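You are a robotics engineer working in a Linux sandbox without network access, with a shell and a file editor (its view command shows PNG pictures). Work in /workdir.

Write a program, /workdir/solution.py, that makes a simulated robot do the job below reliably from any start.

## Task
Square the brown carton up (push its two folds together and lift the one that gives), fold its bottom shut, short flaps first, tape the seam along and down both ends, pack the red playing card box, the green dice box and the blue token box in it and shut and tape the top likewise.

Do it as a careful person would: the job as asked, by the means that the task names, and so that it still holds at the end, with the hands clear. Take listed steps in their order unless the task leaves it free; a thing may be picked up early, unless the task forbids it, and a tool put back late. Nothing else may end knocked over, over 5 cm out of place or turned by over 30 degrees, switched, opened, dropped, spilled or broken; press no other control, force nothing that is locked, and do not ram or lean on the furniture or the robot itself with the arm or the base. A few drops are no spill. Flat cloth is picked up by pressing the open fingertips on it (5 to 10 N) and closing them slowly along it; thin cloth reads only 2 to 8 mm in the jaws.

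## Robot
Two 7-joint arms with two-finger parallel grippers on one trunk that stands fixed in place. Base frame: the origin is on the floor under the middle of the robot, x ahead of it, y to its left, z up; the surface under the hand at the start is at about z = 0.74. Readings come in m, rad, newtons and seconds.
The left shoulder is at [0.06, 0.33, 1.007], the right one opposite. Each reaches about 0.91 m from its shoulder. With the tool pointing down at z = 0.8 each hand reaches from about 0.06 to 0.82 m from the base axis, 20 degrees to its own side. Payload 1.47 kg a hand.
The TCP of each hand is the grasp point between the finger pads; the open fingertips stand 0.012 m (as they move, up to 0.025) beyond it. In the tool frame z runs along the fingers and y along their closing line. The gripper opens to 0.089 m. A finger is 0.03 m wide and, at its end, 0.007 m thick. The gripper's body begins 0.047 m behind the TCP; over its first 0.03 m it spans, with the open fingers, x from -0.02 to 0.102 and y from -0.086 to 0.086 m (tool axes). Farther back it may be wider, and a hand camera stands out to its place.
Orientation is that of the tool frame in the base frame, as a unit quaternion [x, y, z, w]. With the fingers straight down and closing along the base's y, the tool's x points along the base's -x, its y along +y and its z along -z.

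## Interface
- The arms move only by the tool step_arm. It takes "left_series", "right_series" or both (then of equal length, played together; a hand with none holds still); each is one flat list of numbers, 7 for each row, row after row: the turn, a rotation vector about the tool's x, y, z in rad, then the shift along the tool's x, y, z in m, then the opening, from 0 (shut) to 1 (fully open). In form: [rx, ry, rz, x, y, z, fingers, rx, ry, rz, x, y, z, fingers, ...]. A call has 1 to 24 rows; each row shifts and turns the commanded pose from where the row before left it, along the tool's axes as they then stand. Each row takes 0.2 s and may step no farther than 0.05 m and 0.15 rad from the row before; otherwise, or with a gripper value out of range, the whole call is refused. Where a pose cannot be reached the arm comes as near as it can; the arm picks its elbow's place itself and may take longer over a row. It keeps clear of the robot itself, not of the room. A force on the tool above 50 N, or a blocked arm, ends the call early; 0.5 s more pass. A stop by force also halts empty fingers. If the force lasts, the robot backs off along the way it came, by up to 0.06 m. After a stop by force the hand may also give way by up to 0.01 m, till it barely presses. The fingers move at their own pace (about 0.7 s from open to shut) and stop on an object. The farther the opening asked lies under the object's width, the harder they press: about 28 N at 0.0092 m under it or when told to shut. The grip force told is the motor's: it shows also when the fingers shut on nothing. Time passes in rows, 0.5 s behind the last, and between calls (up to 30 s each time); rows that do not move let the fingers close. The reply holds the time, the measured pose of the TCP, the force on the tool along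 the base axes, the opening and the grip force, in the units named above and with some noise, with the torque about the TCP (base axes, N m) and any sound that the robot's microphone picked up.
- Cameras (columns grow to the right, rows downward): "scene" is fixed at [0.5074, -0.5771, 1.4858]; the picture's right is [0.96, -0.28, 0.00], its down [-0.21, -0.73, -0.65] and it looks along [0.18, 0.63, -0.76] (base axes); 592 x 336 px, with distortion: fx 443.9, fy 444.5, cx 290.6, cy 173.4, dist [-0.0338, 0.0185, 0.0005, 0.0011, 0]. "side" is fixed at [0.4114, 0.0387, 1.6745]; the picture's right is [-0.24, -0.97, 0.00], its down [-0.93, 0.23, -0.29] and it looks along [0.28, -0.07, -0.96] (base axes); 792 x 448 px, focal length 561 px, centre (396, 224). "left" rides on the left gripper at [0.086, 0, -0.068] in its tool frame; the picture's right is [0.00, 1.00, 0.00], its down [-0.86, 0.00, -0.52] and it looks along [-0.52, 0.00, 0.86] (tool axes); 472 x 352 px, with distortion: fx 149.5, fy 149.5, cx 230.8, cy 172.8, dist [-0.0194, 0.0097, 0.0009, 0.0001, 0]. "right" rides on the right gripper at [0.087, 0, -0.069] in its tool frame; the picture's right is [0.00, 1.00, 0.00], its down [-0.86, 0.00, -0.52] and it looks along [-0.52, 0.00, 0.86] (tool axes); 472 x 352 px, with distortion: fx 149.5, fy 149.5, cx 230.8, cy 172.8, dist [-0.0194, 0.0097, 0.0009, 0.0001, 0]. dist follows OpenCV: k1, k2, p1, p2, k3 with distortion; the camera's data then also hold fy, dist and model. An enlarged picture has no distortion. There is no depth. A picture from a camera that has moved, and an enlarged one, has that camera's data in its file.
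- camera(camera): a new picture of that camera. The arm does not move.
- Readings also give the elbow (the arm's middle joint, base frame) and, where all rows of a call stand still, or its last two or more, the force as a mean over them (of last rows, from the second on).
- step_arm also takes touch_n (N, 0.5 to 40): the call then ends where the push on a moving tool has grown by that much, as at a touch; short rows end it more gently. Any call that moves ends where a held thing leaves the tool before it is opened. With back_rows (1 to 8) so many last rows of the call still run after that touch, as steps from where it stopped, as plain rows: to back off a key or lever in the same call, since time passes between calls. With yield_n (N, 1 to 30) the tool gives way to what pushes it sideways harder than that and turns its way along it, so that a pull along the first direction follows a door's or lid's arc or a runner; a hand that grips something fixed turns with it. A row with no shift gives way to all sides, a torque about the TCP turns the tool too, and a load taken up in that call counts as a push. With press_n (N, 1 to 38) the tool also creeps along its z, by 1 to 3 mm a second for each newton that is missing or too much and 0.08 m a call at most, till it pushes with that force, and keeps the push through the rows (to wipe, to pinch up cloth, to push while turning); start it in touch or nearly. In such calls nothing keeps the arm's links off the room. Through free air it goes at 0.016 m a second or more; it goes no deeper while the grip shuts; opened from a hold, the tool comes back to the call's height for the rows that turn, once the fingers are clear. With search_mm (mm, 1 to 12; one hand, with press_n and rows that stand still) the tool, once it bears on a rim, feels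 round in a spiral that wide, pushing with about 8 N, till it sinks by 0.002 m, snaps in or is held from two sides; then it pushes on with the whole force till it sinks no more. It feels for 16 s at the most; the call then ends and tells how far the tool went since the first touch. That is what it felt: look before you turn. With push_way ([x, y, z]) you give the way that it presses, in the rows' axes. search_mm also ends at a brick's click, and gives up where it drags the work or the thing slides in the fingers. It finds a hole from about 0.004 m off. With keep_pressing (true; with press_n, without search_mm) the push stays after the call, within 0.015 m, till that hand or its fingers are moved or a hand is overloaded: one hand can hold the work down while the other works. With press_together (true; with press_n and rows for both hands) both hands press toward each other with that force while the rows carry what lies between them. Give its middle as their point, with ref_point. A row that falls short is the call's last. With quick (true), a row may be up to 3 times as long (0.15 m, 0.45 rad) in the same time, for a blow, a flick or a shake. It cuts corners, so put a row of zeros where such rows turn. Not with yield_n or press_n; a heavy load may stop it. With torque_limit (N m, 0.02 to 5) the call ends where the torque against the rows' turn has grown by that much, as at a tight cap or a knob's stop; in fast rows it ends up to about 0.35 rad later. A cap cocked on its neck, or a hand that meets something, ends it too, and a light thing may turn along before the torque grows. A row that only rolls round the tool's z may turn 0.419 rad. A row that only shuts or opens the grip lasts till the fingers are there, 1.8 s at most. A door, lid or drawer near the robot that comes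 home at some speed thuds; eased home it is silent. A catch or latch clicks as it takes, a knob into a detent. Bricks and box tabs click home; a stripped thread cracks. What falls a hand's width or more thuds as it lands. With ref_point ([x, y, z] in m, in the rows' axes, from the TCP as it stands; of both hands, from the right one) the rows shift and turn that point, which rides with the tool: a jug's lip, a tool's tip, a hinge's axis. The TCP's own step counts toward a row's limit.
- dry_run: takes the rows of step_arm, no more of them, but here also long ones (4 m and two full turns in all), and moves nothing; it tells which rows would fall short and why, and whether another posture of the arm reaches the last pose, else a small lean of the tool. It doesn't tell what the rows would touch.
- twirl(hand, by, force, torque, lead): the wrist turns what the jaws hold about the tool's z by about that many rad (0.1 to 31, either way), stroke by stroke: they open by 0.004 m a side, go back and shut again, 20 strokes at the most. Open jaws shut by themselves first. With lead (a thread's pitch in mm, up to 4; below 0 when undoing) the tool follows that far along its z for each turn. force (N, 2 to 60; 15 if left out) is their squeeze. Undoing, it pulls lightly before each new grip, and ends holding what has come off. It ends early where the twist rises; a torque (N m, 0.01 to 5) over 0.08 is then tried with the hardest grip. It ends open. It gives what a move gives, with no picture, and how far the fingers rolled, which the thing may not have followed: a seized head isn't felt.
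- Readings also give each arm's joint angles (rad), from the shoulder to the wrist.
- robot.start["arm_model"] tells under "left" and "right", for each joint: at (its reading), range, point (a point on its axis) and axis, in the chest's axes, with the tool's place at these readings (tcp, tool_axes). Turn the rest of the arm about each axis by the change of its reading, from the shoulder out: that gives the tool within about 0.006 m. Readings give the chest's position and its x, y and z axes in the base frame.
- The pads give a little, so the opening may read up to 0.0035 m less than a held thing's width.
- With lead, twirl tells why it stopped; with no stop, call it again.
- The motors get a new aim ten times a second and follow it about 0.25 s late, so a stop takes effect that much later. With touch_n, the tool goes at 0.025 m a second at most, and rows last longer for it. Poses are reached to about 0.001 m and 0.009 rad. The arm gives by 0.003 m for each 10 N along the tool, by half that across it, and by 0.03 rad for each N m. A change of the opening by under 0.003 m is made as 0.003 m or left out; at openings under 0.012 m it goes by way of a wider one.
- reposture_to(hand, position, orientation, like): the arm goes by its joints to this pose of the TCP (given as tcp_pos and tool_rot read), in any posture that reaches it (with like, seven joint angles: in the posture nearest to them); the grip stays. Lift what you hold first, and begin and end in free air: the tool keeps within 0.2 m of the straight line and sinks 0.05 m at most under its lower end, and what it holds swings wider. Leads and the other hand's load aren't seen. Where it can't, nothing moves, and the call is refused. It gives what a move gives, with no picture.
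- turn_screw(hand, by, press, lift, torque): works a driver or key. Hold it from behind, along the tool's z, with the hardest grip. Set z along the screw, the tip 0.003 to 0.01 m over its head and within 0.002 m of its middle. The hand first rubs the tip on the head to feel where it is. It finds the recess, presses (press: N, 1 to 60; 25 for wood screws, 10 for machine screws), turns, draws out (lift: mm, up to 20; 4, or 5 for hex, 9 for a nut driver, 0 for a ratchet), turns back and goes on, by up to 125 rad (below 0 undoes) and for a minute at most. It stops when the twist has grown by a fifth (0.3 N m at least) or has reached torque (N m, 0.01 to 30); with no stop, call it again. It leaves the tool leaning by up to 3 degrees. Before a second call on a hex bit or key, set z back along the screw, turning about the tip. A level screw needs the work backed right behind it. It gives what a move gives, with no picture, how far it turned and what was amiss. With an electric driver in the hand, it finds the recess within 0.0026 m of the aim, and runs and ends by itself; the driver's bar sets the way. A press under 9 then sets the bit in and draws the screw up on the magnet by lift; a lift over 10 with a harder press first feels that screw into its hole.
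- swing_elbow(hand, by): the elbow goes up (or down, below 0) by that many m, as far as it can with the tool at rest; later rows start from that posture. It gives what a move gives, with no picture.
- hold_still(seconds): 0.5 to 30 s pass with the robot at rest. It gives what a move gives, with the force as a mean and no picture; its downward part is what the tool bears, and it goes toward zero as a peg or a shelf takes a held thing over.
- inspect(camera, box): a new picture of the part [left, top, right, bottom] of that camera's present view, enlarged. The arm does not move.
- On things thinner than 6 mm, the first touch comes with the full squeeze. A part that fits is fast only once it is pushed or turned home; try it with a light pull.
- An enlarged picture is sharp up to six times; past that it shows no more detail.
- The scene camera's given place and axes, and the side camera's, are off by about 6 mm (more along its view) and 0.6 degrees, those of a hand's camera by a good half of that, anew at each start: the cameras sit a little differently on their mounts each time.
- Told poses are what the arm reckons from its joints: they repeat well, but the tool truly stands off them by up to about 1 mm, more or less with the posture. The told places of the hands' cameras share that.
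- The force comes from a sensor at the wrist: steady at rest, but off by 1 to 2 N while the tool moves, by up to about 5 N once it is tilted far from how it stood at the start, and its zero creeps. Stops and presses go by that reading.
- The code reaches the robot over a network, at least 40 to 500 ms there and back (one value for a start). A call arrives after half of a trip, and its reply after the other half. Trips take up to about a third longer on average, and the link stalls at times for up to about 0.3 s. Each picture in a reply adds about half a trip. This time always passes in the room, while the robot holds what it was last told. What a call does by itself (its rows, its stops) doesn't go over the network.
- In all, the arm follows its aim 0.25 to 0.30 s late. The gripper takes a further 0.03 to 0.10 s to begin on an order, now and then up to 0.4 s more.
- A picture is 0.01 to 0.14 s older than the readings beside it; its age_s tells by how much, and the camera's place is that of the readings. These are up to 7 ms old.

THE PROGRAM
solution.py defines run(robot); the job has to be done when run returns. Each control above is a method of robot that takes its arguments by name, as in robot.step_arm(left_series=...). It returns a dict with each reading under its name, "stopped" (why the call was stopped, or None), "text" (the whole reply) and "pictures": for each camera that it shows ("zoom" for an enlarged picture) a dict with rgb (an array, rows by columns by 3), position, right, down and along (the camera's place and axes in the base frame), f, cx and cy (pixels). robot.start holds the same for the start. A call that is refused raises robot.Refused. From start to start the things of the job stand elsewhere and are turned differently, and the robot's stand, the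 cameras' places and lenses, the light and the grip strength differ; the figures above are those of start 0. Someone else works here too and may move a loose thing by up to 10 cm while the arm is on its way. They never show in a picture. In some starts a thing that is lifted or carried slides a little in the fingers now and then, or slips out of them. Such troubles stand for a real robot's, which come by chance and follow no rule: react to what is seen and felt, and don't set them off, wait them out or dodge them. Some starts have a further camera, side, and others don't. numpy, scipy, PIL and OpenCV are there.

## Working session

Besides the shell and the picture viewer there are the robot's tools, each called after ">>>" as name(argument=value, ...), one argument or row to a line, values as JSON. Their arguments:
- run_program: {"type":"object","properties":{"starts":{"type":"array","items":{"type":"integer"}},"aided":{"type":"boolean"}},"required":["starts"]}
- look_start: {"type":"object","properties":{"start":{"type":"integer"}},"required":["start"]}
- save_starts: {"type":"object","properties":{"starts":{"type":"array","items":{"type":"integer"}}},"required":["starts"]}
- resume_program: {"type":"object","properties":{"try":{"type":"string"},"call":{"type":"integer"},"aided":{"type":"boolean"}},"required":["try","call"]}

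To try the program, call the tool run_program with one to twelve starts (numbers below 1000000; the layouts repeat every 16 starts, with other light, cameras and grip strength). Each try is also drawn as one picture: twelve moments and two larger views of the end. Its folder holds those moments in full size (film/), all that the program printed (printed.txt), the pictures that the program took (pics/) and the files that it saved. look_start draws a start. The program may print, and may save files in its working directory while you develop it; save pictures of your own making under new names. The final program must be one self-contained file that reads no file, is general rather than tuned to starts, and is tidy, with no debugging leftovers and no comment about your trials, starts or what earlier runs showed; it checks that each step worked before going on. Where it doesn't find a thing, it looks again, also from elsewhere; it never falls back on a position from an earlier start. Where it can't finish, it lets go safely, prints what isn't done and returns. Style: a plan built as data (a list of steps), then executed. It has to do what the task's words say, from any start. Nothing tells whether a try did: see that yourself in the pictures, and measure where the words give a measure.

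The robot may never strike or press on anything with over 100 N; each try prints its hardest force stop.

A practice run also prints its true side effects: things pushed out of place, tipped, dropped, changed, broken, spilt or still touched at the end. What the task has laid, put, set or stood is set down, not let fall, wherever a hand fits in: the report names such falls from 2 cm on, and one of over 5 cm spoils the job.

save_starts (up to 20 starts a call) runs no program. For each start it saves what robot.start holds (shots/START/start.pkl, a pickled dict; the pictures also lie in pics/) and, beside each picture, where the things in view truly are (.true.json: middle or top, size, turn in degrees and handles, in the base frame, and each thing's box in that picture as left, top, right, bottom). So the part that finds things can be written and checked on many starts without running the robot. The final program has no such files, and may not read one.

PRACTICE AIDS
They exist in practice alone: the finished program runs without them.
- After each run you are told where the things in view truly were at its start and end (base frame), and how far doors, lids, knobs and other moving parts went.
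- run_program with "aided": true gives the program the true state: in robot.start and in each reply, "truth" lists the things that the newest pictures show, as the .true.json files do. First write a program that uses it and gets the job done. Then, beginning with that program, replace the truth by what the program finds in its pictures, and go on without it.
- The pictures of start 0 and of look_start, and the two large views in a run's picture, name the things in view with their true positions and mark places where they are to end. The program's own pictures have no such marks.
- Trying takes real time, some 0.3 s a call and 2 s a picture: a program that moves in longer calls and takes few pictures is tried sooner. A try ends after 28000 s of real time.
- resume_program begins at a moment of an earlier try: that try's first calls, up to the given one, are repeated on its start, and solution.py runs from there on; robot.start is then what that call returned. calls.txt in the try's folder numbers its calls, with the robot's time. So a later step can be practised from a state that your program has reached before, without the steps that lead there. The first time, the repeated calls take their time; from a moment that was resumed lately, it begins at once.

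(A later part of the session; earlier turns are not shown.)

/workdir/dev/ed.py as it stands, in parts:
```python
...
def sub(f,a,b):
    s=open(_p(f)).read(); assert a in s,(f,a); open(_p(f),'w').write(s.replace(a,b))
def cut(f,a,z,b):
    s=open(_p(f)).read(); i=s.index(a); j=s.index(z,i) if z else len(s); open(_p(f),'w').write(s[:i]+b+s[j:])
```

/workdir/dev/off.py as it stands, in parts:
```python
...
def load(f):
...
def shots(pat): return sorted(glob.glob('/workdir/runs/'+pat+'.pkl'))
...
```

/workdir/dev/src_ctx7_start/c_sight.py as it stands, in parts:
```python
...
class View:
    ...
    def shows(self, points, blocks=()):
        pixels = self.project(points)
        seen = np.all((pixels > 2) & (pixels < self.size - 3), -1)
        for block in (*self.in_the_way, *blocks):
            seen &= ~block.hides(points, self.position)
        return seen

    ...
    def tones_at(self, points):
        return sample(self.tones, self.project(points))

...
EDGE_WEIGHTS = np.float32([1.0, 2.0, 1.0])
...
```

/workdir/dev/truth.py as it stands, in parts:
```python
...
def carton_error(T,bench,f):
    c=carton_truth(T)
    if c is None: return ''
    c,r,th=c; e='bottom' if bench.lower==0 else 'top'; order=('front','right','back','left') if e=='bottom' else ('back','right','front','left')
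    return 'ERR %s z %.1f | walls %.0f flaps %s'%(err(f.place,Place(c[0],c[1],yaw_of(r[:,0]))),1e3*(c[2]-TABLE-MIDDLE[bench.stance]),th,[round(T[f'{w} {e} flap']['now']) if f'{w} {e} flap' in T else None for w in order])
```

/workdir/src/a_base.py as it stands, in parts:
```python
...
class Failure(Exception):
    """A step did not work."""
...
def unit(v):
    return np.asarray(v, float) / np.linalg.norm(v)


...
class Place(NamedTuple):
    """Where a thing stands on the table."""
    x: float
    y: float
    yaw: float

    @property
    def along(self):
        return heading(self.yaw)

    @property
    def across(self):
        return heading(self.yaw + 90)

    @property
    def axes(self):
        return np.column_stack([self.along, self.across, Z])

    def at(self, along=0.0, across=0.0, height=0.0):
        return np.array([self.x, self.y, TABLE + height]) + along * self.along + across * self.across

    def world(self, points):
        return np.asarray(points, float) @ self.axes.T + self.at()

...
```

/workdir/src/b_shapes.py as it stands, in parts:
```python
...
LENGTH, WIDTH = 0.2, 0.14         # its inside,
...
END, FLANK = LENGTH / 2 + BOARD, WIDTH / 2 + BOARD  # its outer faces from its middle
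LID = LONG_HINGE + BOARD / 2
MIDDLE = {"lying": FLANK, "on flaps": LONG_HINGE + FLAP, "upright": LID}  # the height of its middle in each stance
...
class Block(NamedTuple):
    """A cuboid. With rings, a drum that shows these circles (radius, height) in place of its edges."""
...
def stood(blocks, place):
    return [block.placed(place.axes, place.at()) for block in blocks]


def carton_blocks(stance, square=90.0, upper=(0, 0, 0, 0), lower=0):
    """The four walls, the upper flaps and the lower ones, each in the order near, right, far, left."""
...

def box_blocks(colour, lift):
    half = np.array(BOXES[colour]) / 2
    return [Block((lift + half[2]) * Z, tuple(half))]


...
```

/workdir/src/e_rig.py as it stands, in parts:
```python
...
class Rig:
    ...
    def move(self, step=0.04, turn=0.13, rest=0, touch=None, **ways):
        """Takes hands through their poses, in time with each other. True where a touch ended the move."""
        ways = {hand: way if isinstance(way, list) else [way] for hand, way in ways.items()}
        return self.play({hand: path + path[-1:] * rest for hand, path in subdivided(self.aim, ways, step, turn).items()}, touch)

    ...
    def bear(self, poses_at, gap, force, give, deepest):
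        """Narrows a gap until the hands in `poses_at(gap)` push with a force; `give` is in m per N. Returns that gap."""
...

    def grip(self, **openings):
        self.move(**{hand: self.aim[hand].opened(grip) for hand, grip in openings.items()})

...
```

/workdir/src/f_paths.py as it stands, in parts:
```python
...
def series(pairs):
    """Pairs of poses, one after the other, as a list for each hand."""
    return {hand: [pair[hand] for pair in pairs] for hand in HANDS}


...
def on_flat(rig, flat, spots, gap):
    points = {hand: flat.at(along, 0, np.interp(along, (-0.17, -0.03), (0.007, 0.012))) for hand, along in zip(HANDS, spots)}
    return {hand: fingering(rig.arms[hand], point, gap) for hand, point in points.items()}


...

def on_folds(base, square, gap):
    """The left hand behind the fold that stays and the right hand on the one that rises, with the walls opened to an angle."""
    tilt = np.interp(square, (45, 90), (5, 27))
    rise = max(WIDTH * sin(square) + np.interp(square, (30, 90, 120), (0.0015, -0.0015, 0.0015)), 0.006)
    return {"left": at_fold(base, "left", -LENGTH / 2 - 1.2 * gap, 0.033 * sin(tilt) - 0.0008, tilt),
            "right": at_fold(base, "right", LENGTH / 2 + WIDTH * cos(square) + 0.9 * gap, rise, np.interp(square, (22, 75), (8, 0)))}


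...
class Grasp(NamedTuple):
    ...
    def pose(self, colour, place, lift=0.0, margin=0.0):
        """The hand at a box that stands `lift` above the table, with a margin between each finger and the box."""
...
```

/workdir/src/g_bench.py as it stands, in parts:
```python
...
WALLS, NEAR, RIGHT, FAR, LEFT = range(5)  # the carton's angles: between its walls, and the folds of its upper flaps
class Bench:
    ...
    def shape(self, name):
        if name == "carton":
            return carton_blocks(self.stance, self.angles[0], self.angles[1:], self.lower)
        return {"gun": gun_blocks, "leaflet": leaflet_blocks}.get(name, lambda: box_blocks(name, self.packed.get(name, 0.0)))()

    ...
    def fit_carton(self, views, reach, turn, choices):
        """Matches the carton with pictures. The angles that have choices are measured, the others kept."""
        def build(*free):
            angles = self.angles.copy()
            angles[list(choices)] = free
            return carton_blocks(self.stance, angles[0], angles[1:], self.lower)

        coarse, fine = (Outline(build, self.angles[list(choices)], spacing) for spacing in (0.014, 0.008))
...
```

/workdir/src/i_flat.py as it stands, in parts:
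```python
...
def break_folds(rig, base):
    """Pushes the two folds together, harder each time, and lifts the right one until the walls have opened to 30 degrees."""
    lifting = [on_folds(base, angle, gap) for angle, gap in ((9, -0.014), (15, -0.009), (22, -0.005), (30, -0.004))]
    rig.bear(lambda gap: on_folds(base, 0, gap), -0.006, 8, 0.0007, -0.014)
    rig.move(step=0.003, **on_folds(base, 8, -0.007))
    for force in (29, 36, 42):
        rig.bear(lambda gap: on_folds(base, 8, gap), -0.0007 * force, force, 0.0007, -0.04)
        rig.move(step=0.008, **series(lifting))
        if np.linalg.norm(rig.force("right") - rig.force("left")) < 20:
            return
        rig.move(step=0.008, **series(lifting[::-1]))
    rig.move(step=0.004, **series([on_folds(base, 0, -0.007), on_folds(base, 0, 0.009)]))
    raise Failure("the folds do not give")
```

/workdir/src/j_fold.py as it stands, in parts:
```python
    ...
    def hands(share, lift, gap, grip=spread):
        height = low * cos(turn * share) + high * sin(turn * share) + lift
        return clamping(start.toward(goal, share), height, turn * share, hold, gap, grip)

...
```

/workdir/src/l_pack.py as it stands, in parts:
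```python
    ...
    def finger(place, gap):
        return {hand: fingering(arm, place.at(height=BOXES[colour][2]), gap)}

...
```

```bash
cd /workdir/dev; cat ed.py; cp -r ../src src_ctx8_start; python - <<'E'
from ed import *
sub('b_shapes','''def box_blocks(colour''','''def tape_blocks(stance):
    return [Block((MIDDLE[stance] + LID - 0.03) * Z, (END + 0.0005, 0.024, 0.0305))]


def box_blocks(colour''')
sub('g_bench','''        def build(*free):
            angles = self.angles.copy()
            angles[list(choices)] = free
            return carton_blocks(self.stance, angles[0], angles[1:], self.lower)
''','''        def build(*free):
            angles = self.angles.copy()
            angles[list(choices)] = free
            return carton_blocks(self.stance, angles[0], angles[1:], self.lower) + (tape_blocks(self.stance) if self.taped else [])
''')
sub('g_bench','''    @property
    def top(self):''','''    @property
    def taped(self):
        """Only tape holds the upper long flaps flat."""
        return self.angles[NEAR] == self.angles[FAR] == 90

    @property
    def top(self):''')
E
python - <<'E'
from off import *
for f in shots('052_start[17]*/shot_0[12]*_carton')+shots('050_start9/shot_03[789]*_carton'):
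    d=load(f); b=d['bench']
    if not b.taped: continue
    fit=b.fit_carton(d['views'],*d['args'])
    print(f[-30:],d['args'][:2],'%.2f -> %.2f'%(d['fit'].support,fit.support),carton_error(d['T'],b,fit)[:22])
E
```

```text
def _p(f): return '/workdir/src/'+f+('' if f.endswith('.py') else '.py')
def sub(f,a,b):
    s=open(_p(f)).read(); assert a in s,(f,a); open(_p(f),'w').write(s.replace(a,b))
def cut(f,a,z,b):
    s=open(_p(f)).read(); i=s.index(a); j=s.index(z,i) if z else len(s); open(_p(f),'w').write(s[:i]+b+s[j:])
2_start13/shot_0179_carton.pkl [0.02, 12] 0.59 -> 0.78 ERR 0.5 0.0 0.2 z -0.2
2_start13/shot_0188_carton.pkl [0.02, 12] 0.67 -> 0.85 ERR 0.6 -0.2 0.2 z -0.
2_start13/shot_0193_carton.pkl [0.02, 12] 0.54 -> 0.91 ERR -0.5 -1.1 0.5 z -0
2_start13/shot_0200_carton.pkl [0.02, 12] 0.67 -> 0.83 ERR 0.5 -0.4 0.2 z -0.
2_start13/shot_0205_carton.pkl [0.02, 12] 0.53 -> 0.92 ERR -0.5 -1.2 0.4 z -0
2_start13/shot_0245_carton.pkl [0.02, 12] 0.64 -> 0.84 ERR 0.7 -0.2 0.4 z -0.
52_start7/shot_0179_carton.pkl [0.02, 12] 0.58 -> 0.65 ERR -1.3 -0.5 0.5 z -0
52_start7/shot_0188_carton.pkl [0.02, 12] 0.53 -> 0.64 ERR -0.6 0.9 0.3 z -0.
52_start7/shot_0193_carton.pkl [0.02, 12] 0.38 -> 0.68 ERR 0.1 -0.4 0.1 z -0.
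52_start7/shot_0194_carton.pkl [0.13, 40] 0.34 -> 0.86 ERR -0.1 0.1 0.2 z -0.
52_start7/shot_0201_carton.pkl [0.02, 12] 0.56 -> 0.70 ERR -0.5 -0.8 0.6 z -0
52_start7/shot_0206_carton.pkl [0.02, 12] 0.40 -> 0.72 ERR 0.2 -0.0 0.1 z -0.
52_start7/shot_0207_carton.pkl [0.13, 40] 0.53 -> 0.85 ERR 0.1 0.1 0.2 z -0.1
52_start7/shot_0250_carton.pkl [0.02, 12] 0.51 -> 0.67 ERR -1.1 0.0 0.4 z -0.
50_start9/shot_0371_carton.pkl [0.02, 12] 0.55 -> 0.76 ERR 0.1 1.6 0.1 z 0.1 
```

```bash
cd /workdir/dev; python - <<'E'
from off import *
def contrast(b,v,place):
    run, across = np.meshgrid(np.arange(-0.135, 0.136, 0.005), (-0.017,0.017,-0.031, 0.031))
    points = place.world(np.dstack([np.clip(run, -END, END), across, MIDDLE[b.stance] + LID - np.maximum(abs(run) - END, 0)])).reshape(-1, 3)
    t=v.tones_at(points).reshape(*run.shape,3)
    seen=v.shows(points,stood(b.shape('carton'),place)).reshape(run.shape).all(0)
    d=(t[:2]-t[2:]).mean(0)
    return run[0],seen,d
for f in shots('052_start[17]*/shot_0179_carton')+shots('050_start9/shot_03[789]*_carton')+shots('048_start9/shot_017[0-5]_carton')+shots('052_start[17]*/shot_0108_carton')+shots('052_start0/shot_0084_carton')+shots('048_start9/shot_0086_carton'):
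    d=load(f); b=d['bench']
    for v in d['views']:
        r,s,c=contrast(b,v,d['fit'].place); n=np.linalg.norm(c*EDGE_WEIGHTS,axis=1)
        o=''
        for nm,m in (('L',r<-END-.011),('lid',abs(r)<END-.011),('R',r>END+.011)):
            if (m&s).any() and (b.taped or nm!='lid'): o+=' %s %d/%d min %.2f max %.2f %s'%(nm,(m&s).sum(),m.sum(),n[m&s].min(),n[m&s].max(),np.round(c[m&s].mean(0),2))
        print(f[-30:-11],b.taped,v.hand[0],o)
E
```

```text
2_start13/shot_0179 True l  L 5/5 min 0.59 max 0.65 [-0.1   0.22  0.42] lid 37/37 min 0.80 max 0.86 [-0.3   0.23  0.63]
52_start7/shot_0179 True l  L 5/5 min 0.55 max 0.62 [-0.14  0.19  0.45] lid 37/37 min 0.15 max 0.44 [-0.02  0.12  0.11]
50_start9/shot_0371 True l  L 5/5 min 0.68 max 0.80 [-0.2   0.21  0.55] lid 37/37 min 0.62 max 0.69 [-0.24  0.2   0.48]
48_start9/shot_0173 True l  L 5/5 min 0.63 max 0.71 [-0.2   0.21  0.49] lid 37/37 min 0.66 max 0.72 [-0.25  0.21  0.49]
48_start9/shot_0173 True r  lid 37/37 min 0.72 max 0.78 [-0.27  0.22  0.55] R 5/5 min 0.78 max 0.80 [-0.3   0.22  0.59]
2_start13/shot_0108 False l  L 5/5 min 0.02 max 0.05 [ 0.03 -0.    0.  ]
2_start13/shot_0108 False r  R 5/5 min 0.03 max 0.07 [ 0.04 -0.01 -0.01]
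52_start7/shot_0108 False l  L 5/5 min 0.01 max 0.05 [-0.01 -0.    0.01]
52_start7/shot_0108 False r  R 5/5 min 0.02 max 0.04 [0.01 0.   0.  ]
52_start0/shot_0084 False l 
52_start0/shot_0084 False r 
48_start9/shot_0086 False l  L 5/5 min 0.03 max 0.05 [-0.02 -0.01 -0.  ]
48_start9/shot_0086 False r  R 5/5 min 0.01 max 0.02 [ 0.01 -0.    0.  ]
```

```bash
cd /workdir; grep -n "bear(" src/*.py; cat src/l_pack.py src/h_room.py
```

```text
src/e_rig.py:86:    def bear(self, poses_at, gap, force, give, deepest):
src/i_flat.py:52:        gap = rig.bear(lambda gap: on_flat(rig, flat, spots, gap), -0.003, 6, 0.0006, -0.009)
src/i_flat.py:90:    rig.bear(lambda gap: on_folds(base, 0, gap), -0.006, 8, 0.0007, -0.014)
src/i_flat.py:93:        rig.bear(lambda gap: on_folds(base, 8, gap), -0.0007 * force, force, 0.0007, -0.04)
src/j_fold.py:33:    gap = rig.bear(lambda gap: hands(0, 0, gap), -0.004, 8 + 2 * len(bench.packed), 0.0005, -0.016)
src/k_tape.py:80:    rig.bear(lambda gap: {"left": left(SEAM_HOLD, 0.2, gap)}, -0.008, 17, 0.0005, -0.02)
src/k_tape.py:90:    rig.bear(lambda gap: {"left": left(SIDE_HOLD, 0.0, gap)}, -0.009, 21, 0.0005, -0.022)
src/l_pack.py:74:    gap = rig.bear(lambda gap: finger(start, gap), -0.002, 4, 0.0006, -0.008)


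# ---------------------------------------------------------------------------- steps: packing

# Across and height of each box in the carton. They are stacked in the middle, so that the short flaps can dip past them.
SEATS = {"red": (0.0, BOARD), "green": (-0.038, BOARD + 0.02), "blue": (0.03, BOARD + 0.02)}
SQUEEZE = 0.0025


def seat(carton, colour, grasp):
    return carton.shifted(0, SEATS[colour][0], grasp.turn_inside - grasp.turn)


def choose_grasp(bench, colour):
    """The grasp that leaves the most room and reach on the table and in the carton, after its cost."""
    place, size = bench.places[colour], BOXES[colour]
    around, inside = bench.others(colour), bench.blocks("carton")[:8] + bench.blocks(*bench.packed)
    best = (np.inf, None)
    for tilt, offset, turn in itertools.product(sorted(range(-30, 31, 5), key=abs), np.linspace(-1, 1, 7) * (size[1] / 2 - 0.016), (0, 180)):
        grasp = Grasp("left", 0, tilt, offset, turn)
        packing = grasp.pose(colour, seat(bench.carton, colour, grasp), SEATS[colour][1], 0.005)
        room = min(hand_room(packing.moved(lift * Z), inside) for lift in (0, 0.02, 0.04))
        there = lacking(room, 0.008, 0.002) + (tilt / 25) ** 2 + (offset / 0.02) ** 2
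        for hand, way in itertools.product(HANDS, range(0, 360, 90 if size[1] < 0.06 else 180)):
            arm, grasp = bench.rig.arms[hand], Grasp(hand, way, tilt, offset, turn)
            picking = grasp.pose(colour, place, 0, 0.01)
            poses = (picking, picking.moved(0.08 * Z), packing.moved(0.19 * Z))
            cost = (there + 2 * (hand == "right") + lacking([FULL_STRETCH - arm.stretch(pose) for pose in poses], 0.01, 0.004)
                    + lacking([145 - abs(arm.twist(pose) + 12) for pose in poses], 0, 6))
            if cost < best[0]:
                best = min(best, (cost + lacking(hand_room(picking, around), 0.006, 0.001), grasp))
    return best


def look_at_box(bench, colour):
    """Brings the nearer hand above a box and measures its place. Returns that hand."""
    rig, place = bench.rig, bench.places[colour]
    hand = "left" if place.y > bench.carton.y - 0.1 else "right"
    step_aside(bench, hand)
    ahead = unit((place.at() - rig.arms[hand].shoulder) * (1, 1, 0))
    rig.approach(**{hand: [rig.arms[hand].within_reach(Pose(place.at(height=0.25) - 0.06 * ahead, leaning(-ahead, 12, ahead), 1.0))]})
    if not bench.sight(colour, hand):
        bench.seek([colour])
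        raise Failure(f"the {TITLES[colour]} is not where it was")
    return hand


def step_aside(bench, working):
    """Lifts both hands over the flaps and takes the idle one out of the way."""
    rig, idle = bench.rig, HANDS[working == "left"]
    rig.rise(0.24)
    rig.approach(**{idle: [Pose(np.array([0.45, -0.48 * SIDE[idle] - 0.12, TABLE + 0.33]), tool_axes(-Z, -SIDE[idle] * Y), 1.0)]})


def slide_box(bench, colour, hand, reserved=()):
    """Slides a box under a fingertip to a free place within easy reach."""
    rig, arm, start = bench.rig, bench.rig.arms[hand], bench.places[colour]
    around = bench.others(colour)

    def cost(place):
        way = np.linspace(start.at(height=0.01), place.at(height=0.01), 6)
        return (lacking(clearance(way[2:], around), 0.055, 0.01) + lacking(clearance(way[-1], [*around, *reserved]), 0.08, 0.012)
                + lacking(0.64, np.linalg.norm((place.at() - arm.shoulder)[:2]), 0.01) + overhang(bench, [place.at()], 0.06)
                + ((place.distance(start) - 0.04) / 0.08) ** 2)

    goal = cheapest(cost, start, 0.18, 0)

    def finger(place, gap):
        return {hand: fingering(arm, place.at(height=BOXES[colour][2]), gap)}

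    rig.approach(**{hand: [arm.within_reach(finger(start, 0.2)[hand]), finger(start, 0)[hand], finger(goal, 0)[hand]]})
    rig.move(rest=2, **{hand: [finger(start, gap)[hand] for gap in (0.05, 0.008)]})
    rig.tare(hand)
    gap = rig.bear(lambda gap: finger(start, gap), -0.002, 4, 0.0006, -0.008)
    rig.move(step=0.01, **{hand: [finger(goal, gap)[hand], finger(goal, 0.02)[hand]]})
    bench.places[colour] = goal


def clear_work_place(bench):
    """Slides aside any box that lies where the carton is to stand."""
    reserved = stood(WORK_ROOM, work_place(bench, box_cost=6))
    for colour in BOXES:
        if clearance(edge_points(bench.blocks(colour)), reserved) < 0:
            slide_box(bench, colour, look_at_box(bench, colour), reserved)
            look_at_box(bench, colour)


def pick_up(bench, colour):
    rig = bench.rig
    for _ in range(3):
        looking = look_at_box(bench, colour)
        cost, grasp = choose_grasp(bench, colour)
        if cost < 12 + 6 * bench.attempt:
            break
        slide_box(bench, colour, looking)
    else:
        raise Failure(f"the {TITLES[colour]} cannot be grasped")
    bench.grasp, hand, place = grasp, grasp.hand, bench.places[colour]
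    step_aside(bench, hand)
    above = rig.arms[hand].within_reach(grasp.pose(colour, place, 0.21, 0.015))
    over = grasp.pose(colour, seat(bench.carton, colour, grasp), 0.2)
    rig.approach(**{hand: [above, grasp.pose(colour, place), above, *rig.arms[hand].way_round(above, over)]})
    rig.move(**{hand: grasp.pose(colour, place, 0.06, 0.015)})
    rig.settle(hand)
    bench.confirm(colour, [hand])
    if rig.move(step=0.01, touch=6, **{hand: grasp.pose(colour, place, 0, 0.01)}):
        raise Failure(f"the hand meets something at the {TITLES[colour]}")
    rig.seize(hand, colour, grasp.pose(colour, place, 0, -SQUEEZE).grip)
    rig.shift(hand, 0.06 * Z, step=0.008)
    rig.move(**{hand: above.opened(rig.aim[hand].grip)})


def pack(bench, colour):
    rig = bench.rig
    if colour not in rig.holding.values():
        pick_up(bench, colour)
    grasp, hand, floor = bench.grasp, bench.grasp.hand, SEATS[colour][1]
    over = grasp.pose(colour, seat(bench.carton, colour, grasp), 0.2, -SQUEEZE)
    rig.approach(**{hand: [rig.arms[hand].within_reach(over), over.moved(-0.18 * Z)]})
    if not bench.sight_carton([hand]) and not bench.sight_carton():
        raise Failure("the carton is not under the hand")
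    held, goal = bench.in_hand(hand, grasp.pose(colour, Place(0, 0, 0))), seat(bench.carton, colour, grasp)
    seated = carrying(held, goal.at(height=floor), goal.axes)
    rig.move(step=0.025, **{hand: [seated.moved((height - floor) * Z) for height in (0.175, 0.105)]})
    rig.lower(hand, seated, over.grip + 0.17)
    rig.shift(hand, 0.06 * Z, step=0.015)
    rig.rise(0.22, [hand])
    before, bench.places[colour], bench.packed[colour] = bench.places[colour], goal, floor
    if not bench.sight(colour, hand, (0.015, 0.04)):
        bench.view_carton()
        if not any(bench.sight(colour, hand, (0.04,)) for hand in HANDS):
            bench.places[colour] = before
            del bench.packed[colour]
            raise Failure(f"the {TITLES[colour]} is not to be seen in the carton")


def return_box(bench, colour):
    rig, grasp = bench.rig, bench.grasp
    laid = grasp.pose(colour, bench.places[colour], 0, -SQUEEZE)
    rig.approach(**{grasp.hand: [rig.arms[grasp.hand].lifted(laid, 0.24), laid]})
    rig.move(**{grasp.hand: laid.moved(0.045 * Z)})
    rig.lower(grasp.hand, laid, laid.grip + 0.25)
    rig.rise(0.24, [grasp.hand])


# ---------------------------------------------------------------------------- choosing where to work

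def cheapest(cost, start, reach, turn):
    """The place of least cost around a start, on ever finer grids."""
    for share in (1, 0.3, 0.1):
        steps = np.linspace(-share, share, 7)
        start = min((Place(start.x + x * reach, start.y + y * reach, start.yaw + yaw * turn)
                     for x in steps for y in steps for yaw in (steps[::2] if turn else [0])), key=cost)
    return start


def strain(rig, pairs):
    """The cost of poses that stretch the arms or fold them tight."""
    stretches = np.array([rig.arms[hand].stretch(pose) for pair in pairs for hand, pose in pair.items()])
    return lacking(FULL_STRETCH - stretches, 0.03, 0.012) + lacking(stretches, 0.2, 0.015)


def crowding(bench, footprint, wanted, box_cost=np.inf):
    """The cost, as a function of its place, of bringing a footprint of blocks near the things on the table."""
    things = [(edge_points(bench.blocks(name), 0.012), *((0.01, box_cost) if name in BOXES else (0.005, np.inf)))
              for name in bench.places if name != "carton" and name not in bench.packed]
    return lambda place: sum(min(lacking(clearance(place.local(points), footprint), wanted, weight), most)
                             for points, weight, most in things)


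def overhang(bench, points, wanted):
    """The cost of points that are not well on the table."""
    depth, left, _ = bench.front.local(points).T
    return lacking(depth, wanted, 0.008) + lacking(bench.leftmost - left, 0.0, 0.01)


def handy_yaw(rig, place):
    """The carton's heading that suits the right wrist when it tapes, and keeps it clear of the left arm."""
    return 0.68 * yaw_of(place.at() - rig.arms["right"].shoulder) - 88


def squaring_cost(bench):
    """The cost, as a function of the flat carton's place, of squaring it there."""
    room = crowding(bench, [Block(np.array([-0.017, 0, 0]), (0.187, 0.116, 0.06)), Block(0.005 * X, (0.21, 0.02, 0.06))], 0.02)

    def cost(flat):
        base = flat.shifted(-WIDTH / 2)
        pairs = [on_folds(base, 0, -0.017), {"right": on_folds(base, 135, 0)["right"]}, clamping(base, FLANK, 0, (0.02, 0.04), 0)]
        return (room(flat) + strain(bench.rig, pairs) + ((flat.yaw + 90) / 15) ** 2 + ((flat.x - 0.5) / 0.08) ** 2
                + overhang(bench, flat.world([(-0.17, -0.05, 0), (0.17, -0.05, 0)]), 0.04))
    return cost


WORK_ROOM = [Block(np.zeros(3), (END + 0.02, 0.125, 0.06)), Block(0.1 * Z, (0.2, 0.1, 0.04)), Block(0.2 * Z, (0.3, 0.16, 0.1))]


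def work_place(bench, box_cost=np.inf):
    """Where the standing carton is best folded, taped and packed."""
    room = crowding(bench, WORK_ROOM, 0.025, box_cost)

    def cost(place):
        pairs = [{"left": on_lid(place, "on flaps", *SIDE_HOLD, 0, 0.02)}, clamping(place, 0.14, 90, (0.015, 0.032), 0.02),
                 on_long_flaps(place, "on flaps", 0, 0.02, 0.1), on_short_flaps(place, "on flaps", 150)]
        return (room(place) + strain(bench.rig, pairs) + ((place.yaw - handy_yaw(bench.rig, place)) / 3) ** 2
                + ((place.x - 0.48) / 0.04) ** 2 + ((place.y + 0.19) / 0.1) ** 2 + lacking(place.y, -0.27, 0.015)
                + overhang(bench, place.world([(-END, -FLANK, 0), (END, -FLANK, 0)]), 0.03)
                + lacking(bench.leftmost - bench.front.local(place.at(-END))[1], 0.13, 0.015))
    return cheapest(cost, Place(0.5, -0.2, -78), 0.18, 18)


def sliding_route(bench, goal):
    """Places that take the flat carton toward a goal, round the other things, as far as one stroke can turn it."""
    room, start = crowding(bench, [Block(np.zeros(3), (0.172, 0.117, 0.06))], 0.025), bench.carton
    reach = min(1.0, 45 / max(abs(wrap(goal.yaw - start.yaw)), 1))

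    def detour(direct):
        return cheapest(lambda place: room(place) + (place.distance(direct) / 0.04) ** 2
                        + overhang(bench, place.world([(-0.07, 0, 0), (0.07, 0, 0)]), 0.04), direct, 0.09, 0)
    return [start] + [goal if share == 1 else detour(start.toward(goal, share)) for share in np.linspace(0, reach, 6)[1:]]


def sliding_spots(bench, route):
    """Where along the flat carton the left and the right hand best press to take it along a route."""
    def cost(spots):
        pairs = [on_flat(bench.rig, place, spots, 0) for place in route]
        apart = []
        for pair, (hand, other) in itertools.product(pairs, (HANDS, HANDS[::-1])):
            arm = Place(*pair[hand].pos[:2], yaw_of(pair[hand].pos - bench.rig.arms[hand].shoulder))
            ahead, aside, _ = arm.local(pair[other].pos)
            apart.append(max(ahead, SIDE[hand] * aside))
        return (strain(bench.rig, pairs) + lacking(apart, 0.15, 0.01) + lacking(np.ptp(spots), 0.22, 0.02) + (sum(spots) / 0.1) ** 2
                + overhang(bench, [place.at(along) for place in route for along in spots], 0.03))
    return min(itertools.permutations(np.linspace(-0.15, 0.15, 11), 2), key=cost)
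```

```bash
cd /workdir/dev; diff -rq src_ctx8_start ../src; python - <<'E'
from ed import *
cut('e_rig','    def bear(','    def grip(','''    def bear(self, poses_at, gaps, force, deepest):
        """Narrows a gap for each hand in `poses_at(gap)` until they push with a force. Returns these gaps."""
        outward = {hand: unit(pose.pos - poses_at(0)[hand].pos) for hand, pose in poses_at(0.01).items()}
        gaps, give, last = np.broadcast_to(gaps, len(outward)), 0.00045, None
        for _ in range(10):
            self.move(step=0.004, rest=2, **{hand: poses_at(gap)[hand] for hand, gap in zip(outward, gaps)})
            missing = force - np.array([self.force(hand) @ way for hand, way in outward.items()])
            if abs(missing.mean()) < 1.5:
                return gaps
            if gaps.max() <= deepest and missing.mean() > 0:
                break
            if last and missing.mean() * last < 0:
                give /= 1 - missing.mean() / last
            gaps, last = np.maximum(gaps - np.clip(missing * give, -0.005, 0.005), deepest), missing.mean()
        raise Failure("the hands do not meet what they should press on")

''')
sub('i_flat','gap = rig.bear(lambda gap: on_flat(rig, flat, spots, gap), -0.003, 6, 0.0006, -0.009)','gap = rig.bear(partial(on_flat, rig, flat, spots), -0.003, 6, -0.009).mean()')
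sub('j_fold','gap = rig.bear(lambda gap: hands(0, 0, gap), -0.004, 8 + 2 * len(bench.packed), 0.0005, -0.016)','gap = rig.bear(partial(hands, 0, 0), -0.004, 8 + 2 * len(bench.packed), -0.016).mean()')
sub('k_tape','-0.008, 17, 0.0005, -0.02)','-0.009, 17, -0.02)')
sub('k_tape','-0.009, 21, 0.0005, -0.022)','-0.009, 21, -0.022)')
sub('l_pack','gap = rig.bear(lambda gap: finger(start, gap), -0.002, 4, 0.0006, -0.008)','gap, = rig.bear(partial(finger, start), -0.002, 4, -0.008)')
sub('f_paths','''def on_folds(base, square, gap):''','''def on_folds(base, square, gaps):''')
sub('f_paths','''    tilt = np.interp(square, (45, 90), (5, 27))
''','''    tilt, (left, right) = np.interp(square, (45, 90), (5, 27)), np.broadcast_to(gaps, 2)
''')
sub('f_paths','-LENGTH / 2 - 1.2 * gap,','-LENGTH / 2 - 1.2 * left,')
sub('f_paths','+ 0.9 * gap, rise','+ 0.9 * right, rise')
cut('i_flat','    lifting = [on_folds(base, angle, gap)','    rig.move(step=0.004, **series([on_folds(base, 0, -0.007)','''    gaps = rig.bear(partial(on_folds, base, 0), -0.005, 8, -0.014) - 0.003
    for force in (30, 36, 41):
        gaps = rig.bear(partial(on_folds, base, 8), gaps, force, -0.04)
        lifting = [on_folds(base, *way) for way in ((9, 0.7 * gaps), (15, 0.45 * gaps), (22, 0.25 * gaps), (30, -0.004))]
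        rig.move(step=0.008, **series(lifting))
        if np.linalg.norm(rig.force("right") - rig.force("left")) < 22:
            return
        rig.move(step=0.008, **series(lifting[::-1]))
''')
E
sed -n 86,100p ../src/i_flat.py; grep -n "break_folds " ../runs/052*/log.txt ../runs/051*/log.txt ../runs/048*/log.txt | cut -c1-170
```

```text
Files src_ctx8_start/b_shapes.py and ../src/b_shapes.py differ
Files src_ctx8_start/g_bench.py and ../src/g_bench.py differ

def break_folds(rig, base):
    """Pushes the two folds together, harder each time, and lifts the right one until the walls have opened to 30 degrees."""
    gaps = rig.bear(partial(on_folds, base, 0), -0.005, 8, -0.014) - 0.003
    for force in (30, 36, 41):
        gaps = rig.bear(partial(on_folds, base, 8), gaps, force, -0.04)
        lifting = [on_folds(base, *way) for way in ((9, 0.7 * gaps), (15, 0.45 * gaps), (22, 0.25 * gaps), (30, -0.004))]
        rig.move(step=0.008, **series(lifting))
        if np.linalg.norm(rig.force("right") - rig.force("left")) < 22:
            return
        rig.move(step=0.008, **series(lifting[::-1]))
    rig.move(step=0.004, **series([on_folds(base, 0, -0.007), on_folds(base, 0, 0.009)]))
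    raise Failure("the folds do not give")
../runs/052_start0/log.txt:33:42 t71 square>break_folds L F[-2.4 10.4  3.2] w0.0/22 e7.4 sw-9 q[0.4 0.7 2. ] R F[ 0.2 -9.8  0.2] w0.0/22 e6.8 sw-6 q[0.4 0.7 1.1] 
../runs/052_start0/log.txt:35:44 t75 square>break_folds L F[-0.1  6.5  1.4] w0.0/21 e4.5 sw-9 q[0.4 0.6 2. ] R F[ 0.6 -7.3  2. ] w0.0/22 e3.9 sw-4 q[0.3 0.8 1.2] 
../runs/052_start12/log.txt:50:61 t100 square>break_folds L F[-5.7 14.8  6.9] w0.0/22 e5.1 sw-7 q[0.2 0.9 2.8] R F[  3.4 -11.4  -0.9] w0.0/22 e9.5 sw-21 q[0.6 0.9 0.4] 
../runs/052_start12/log.txt:65:78 t131 square>break_folds L F[-7.1 16.3  7.9] w0.0/21 e6.3 sw-8 q[0.2 0.9 2.7] R F[  3.5 -12.5  -1.4] w0.0/22 e8.2 sw-22 q[0.6 0.9 0.4] 
../runs/052_start12/log.txt:90:107 t178 square>break_folds L F[-6.2 15.2  6.3] w0.0/22 e5.6 sw-9 q[0.2 0.9 2.7] R F[  3.3 -11.7  -0.9] w0.0/22 e9.2 sw-23 q[0.6 1.  0.3] 
../runs/052_start13/log.txt:50:63 t99 square>break_folds L F[-1.  13.2  6.2] w0.0/14 e7.0 sw3 q[-0.   0.6  2.6] R F[  0.1 -11.9   0. ] w0.0/14 e8.3 sw0 q[0.2 0.6 0.8] 
../runs/052_start13/log.txt:55:68 t108 square>break_folds L F[2.2 5.  1.8] w0.0/14 e3.9 sw3 q[-0.   0.6  2.6] R F[-0.5 -8.8  2.9] w0.0/15 e6.8 sw1 q[0.1 0.7 0.9] 
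../runs/052_start7/log.txt:56:65 t116 square>break_folds L F[-1.7 10.5  2.5] w0.0/22 e6.8 sw-17 q[0.4 0.9 2.2] R F[  0.4 -10.6   0. ] w0.0/22 e7.9 sw15 q[-0.2  0.7  1.2] 
../runs/052_start7/log.txt:58:67 t121 square>break_folds L F[0.3 6.3 1.3] w0.0/22 e4.8 sw-17 q[0.4 0.9 2.2] R F[ 0.  -6.6  1.9] w0.0/22 e4.7 sw12 q[-0.1  0.8  1.2] 
../runs/051_start0/log.txt:32:41 t69 square>break_folds L F[-1.8 10.4  3.5] w0.0/22 e6.8 sw-10 q[0.4 0.7 2. ] R F[  0.7 -11.5   0. ] w0.0/22 e7.4 sw-6 q[0.4 0.7 1.1] 
../runs/051_start0/log.txt:34:43 t74 square>break_folds L F[0.9 6.1 1.1] w0.0/22 e4.1 sw-10 q[0.4 0.7 2. ] R F[ 0.1 -7.4  1.7] w0.0/22 e4.2 sw-4 q[0.3 0.8 1.2] 
../runs/051_start12/log.txt:33:42 t72 square>break_folds L F[-2.9 11.6  4.8] w0.0/22 e7.6 sw-2 q[0.2 0.6 2.1] R F[  0.8 -10.2   0.2] w0.0/22 e7.3 sw-14 q[0.6 0.7 1. ] 
../runs/051_start12/log.txt:35:44 t76 square>break_folds L F[1.2 6.3 1.6] w0.0/22 e4.8 sw-2 q[0.2 0.6 2.1] R F[ 0.2 -7.9  2. ] w0.0/22 e5.2 sw-10 q[0.4 0.8 1.1] 
../runs/051_start13/log.txt:51:64 t101 square>break_folds L F[-3.4 17.2  8.3] w0.0/14 e7.1 sw3 q[-0.   0.6  2.6] R F[ -0.1 -12.5   0.4] w0.0/14 e7.9 sw0 q[0.2 0.6 0.8] 
../runs/051_start13/log.txt:56:69 t109 square>break_folds L F[1.6 7.  2.6] w0.0/14 e3.0 sw3 q[-0.   0.6  2.6] R F[-1.1 -9.6  3.7] w0.0/14 e7.1 sw1 q[0.1 0.7 0.9] 
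../runs/051_start7/log.txt:67:76 t140 square>break_folds L F[-4.8 12.3  5.3] w0.0/22 e6.5 sw-18 q[0.4 1.  2.2] R F[  0.3 -10.2   0.1] w0.0/22 e8.1 sw16 q[-0.2  0.8  1.2] 
../runs/051_start7/log.txt:69:78 t145 square>break_folds L F[1.4 5.4 1.3] w0.0/22 e4.6 sw-18 q[0.4 0.9 2.2] R F[-0.1 -6.4  1.4] w0.0/22 e5.3 sw13 q[-0.2  0.9  1.2] 
../runs/048_start9/log.txt:9:44 t68 square>break_folds L F[-2.6 12.1  6. ] w0.0 e7.4 sw-8 q[0.3 0.7 2.1] R F[  0.1 -10.6  -0.1] w0.0 e7.2 sw-16 q[0.6 0.7 0.9] 
../runs/048_start9/log.txt:11:46 t72 square>break_folds L F[-0.1  6.8  2.1] w0.0 e5.4 sw-8 q[0.3 0.7 2.1] R F[-0.1 -7.2  1.5] w0.0 e4.3 sw-12 q[0.4 0.8 1. ] 
```

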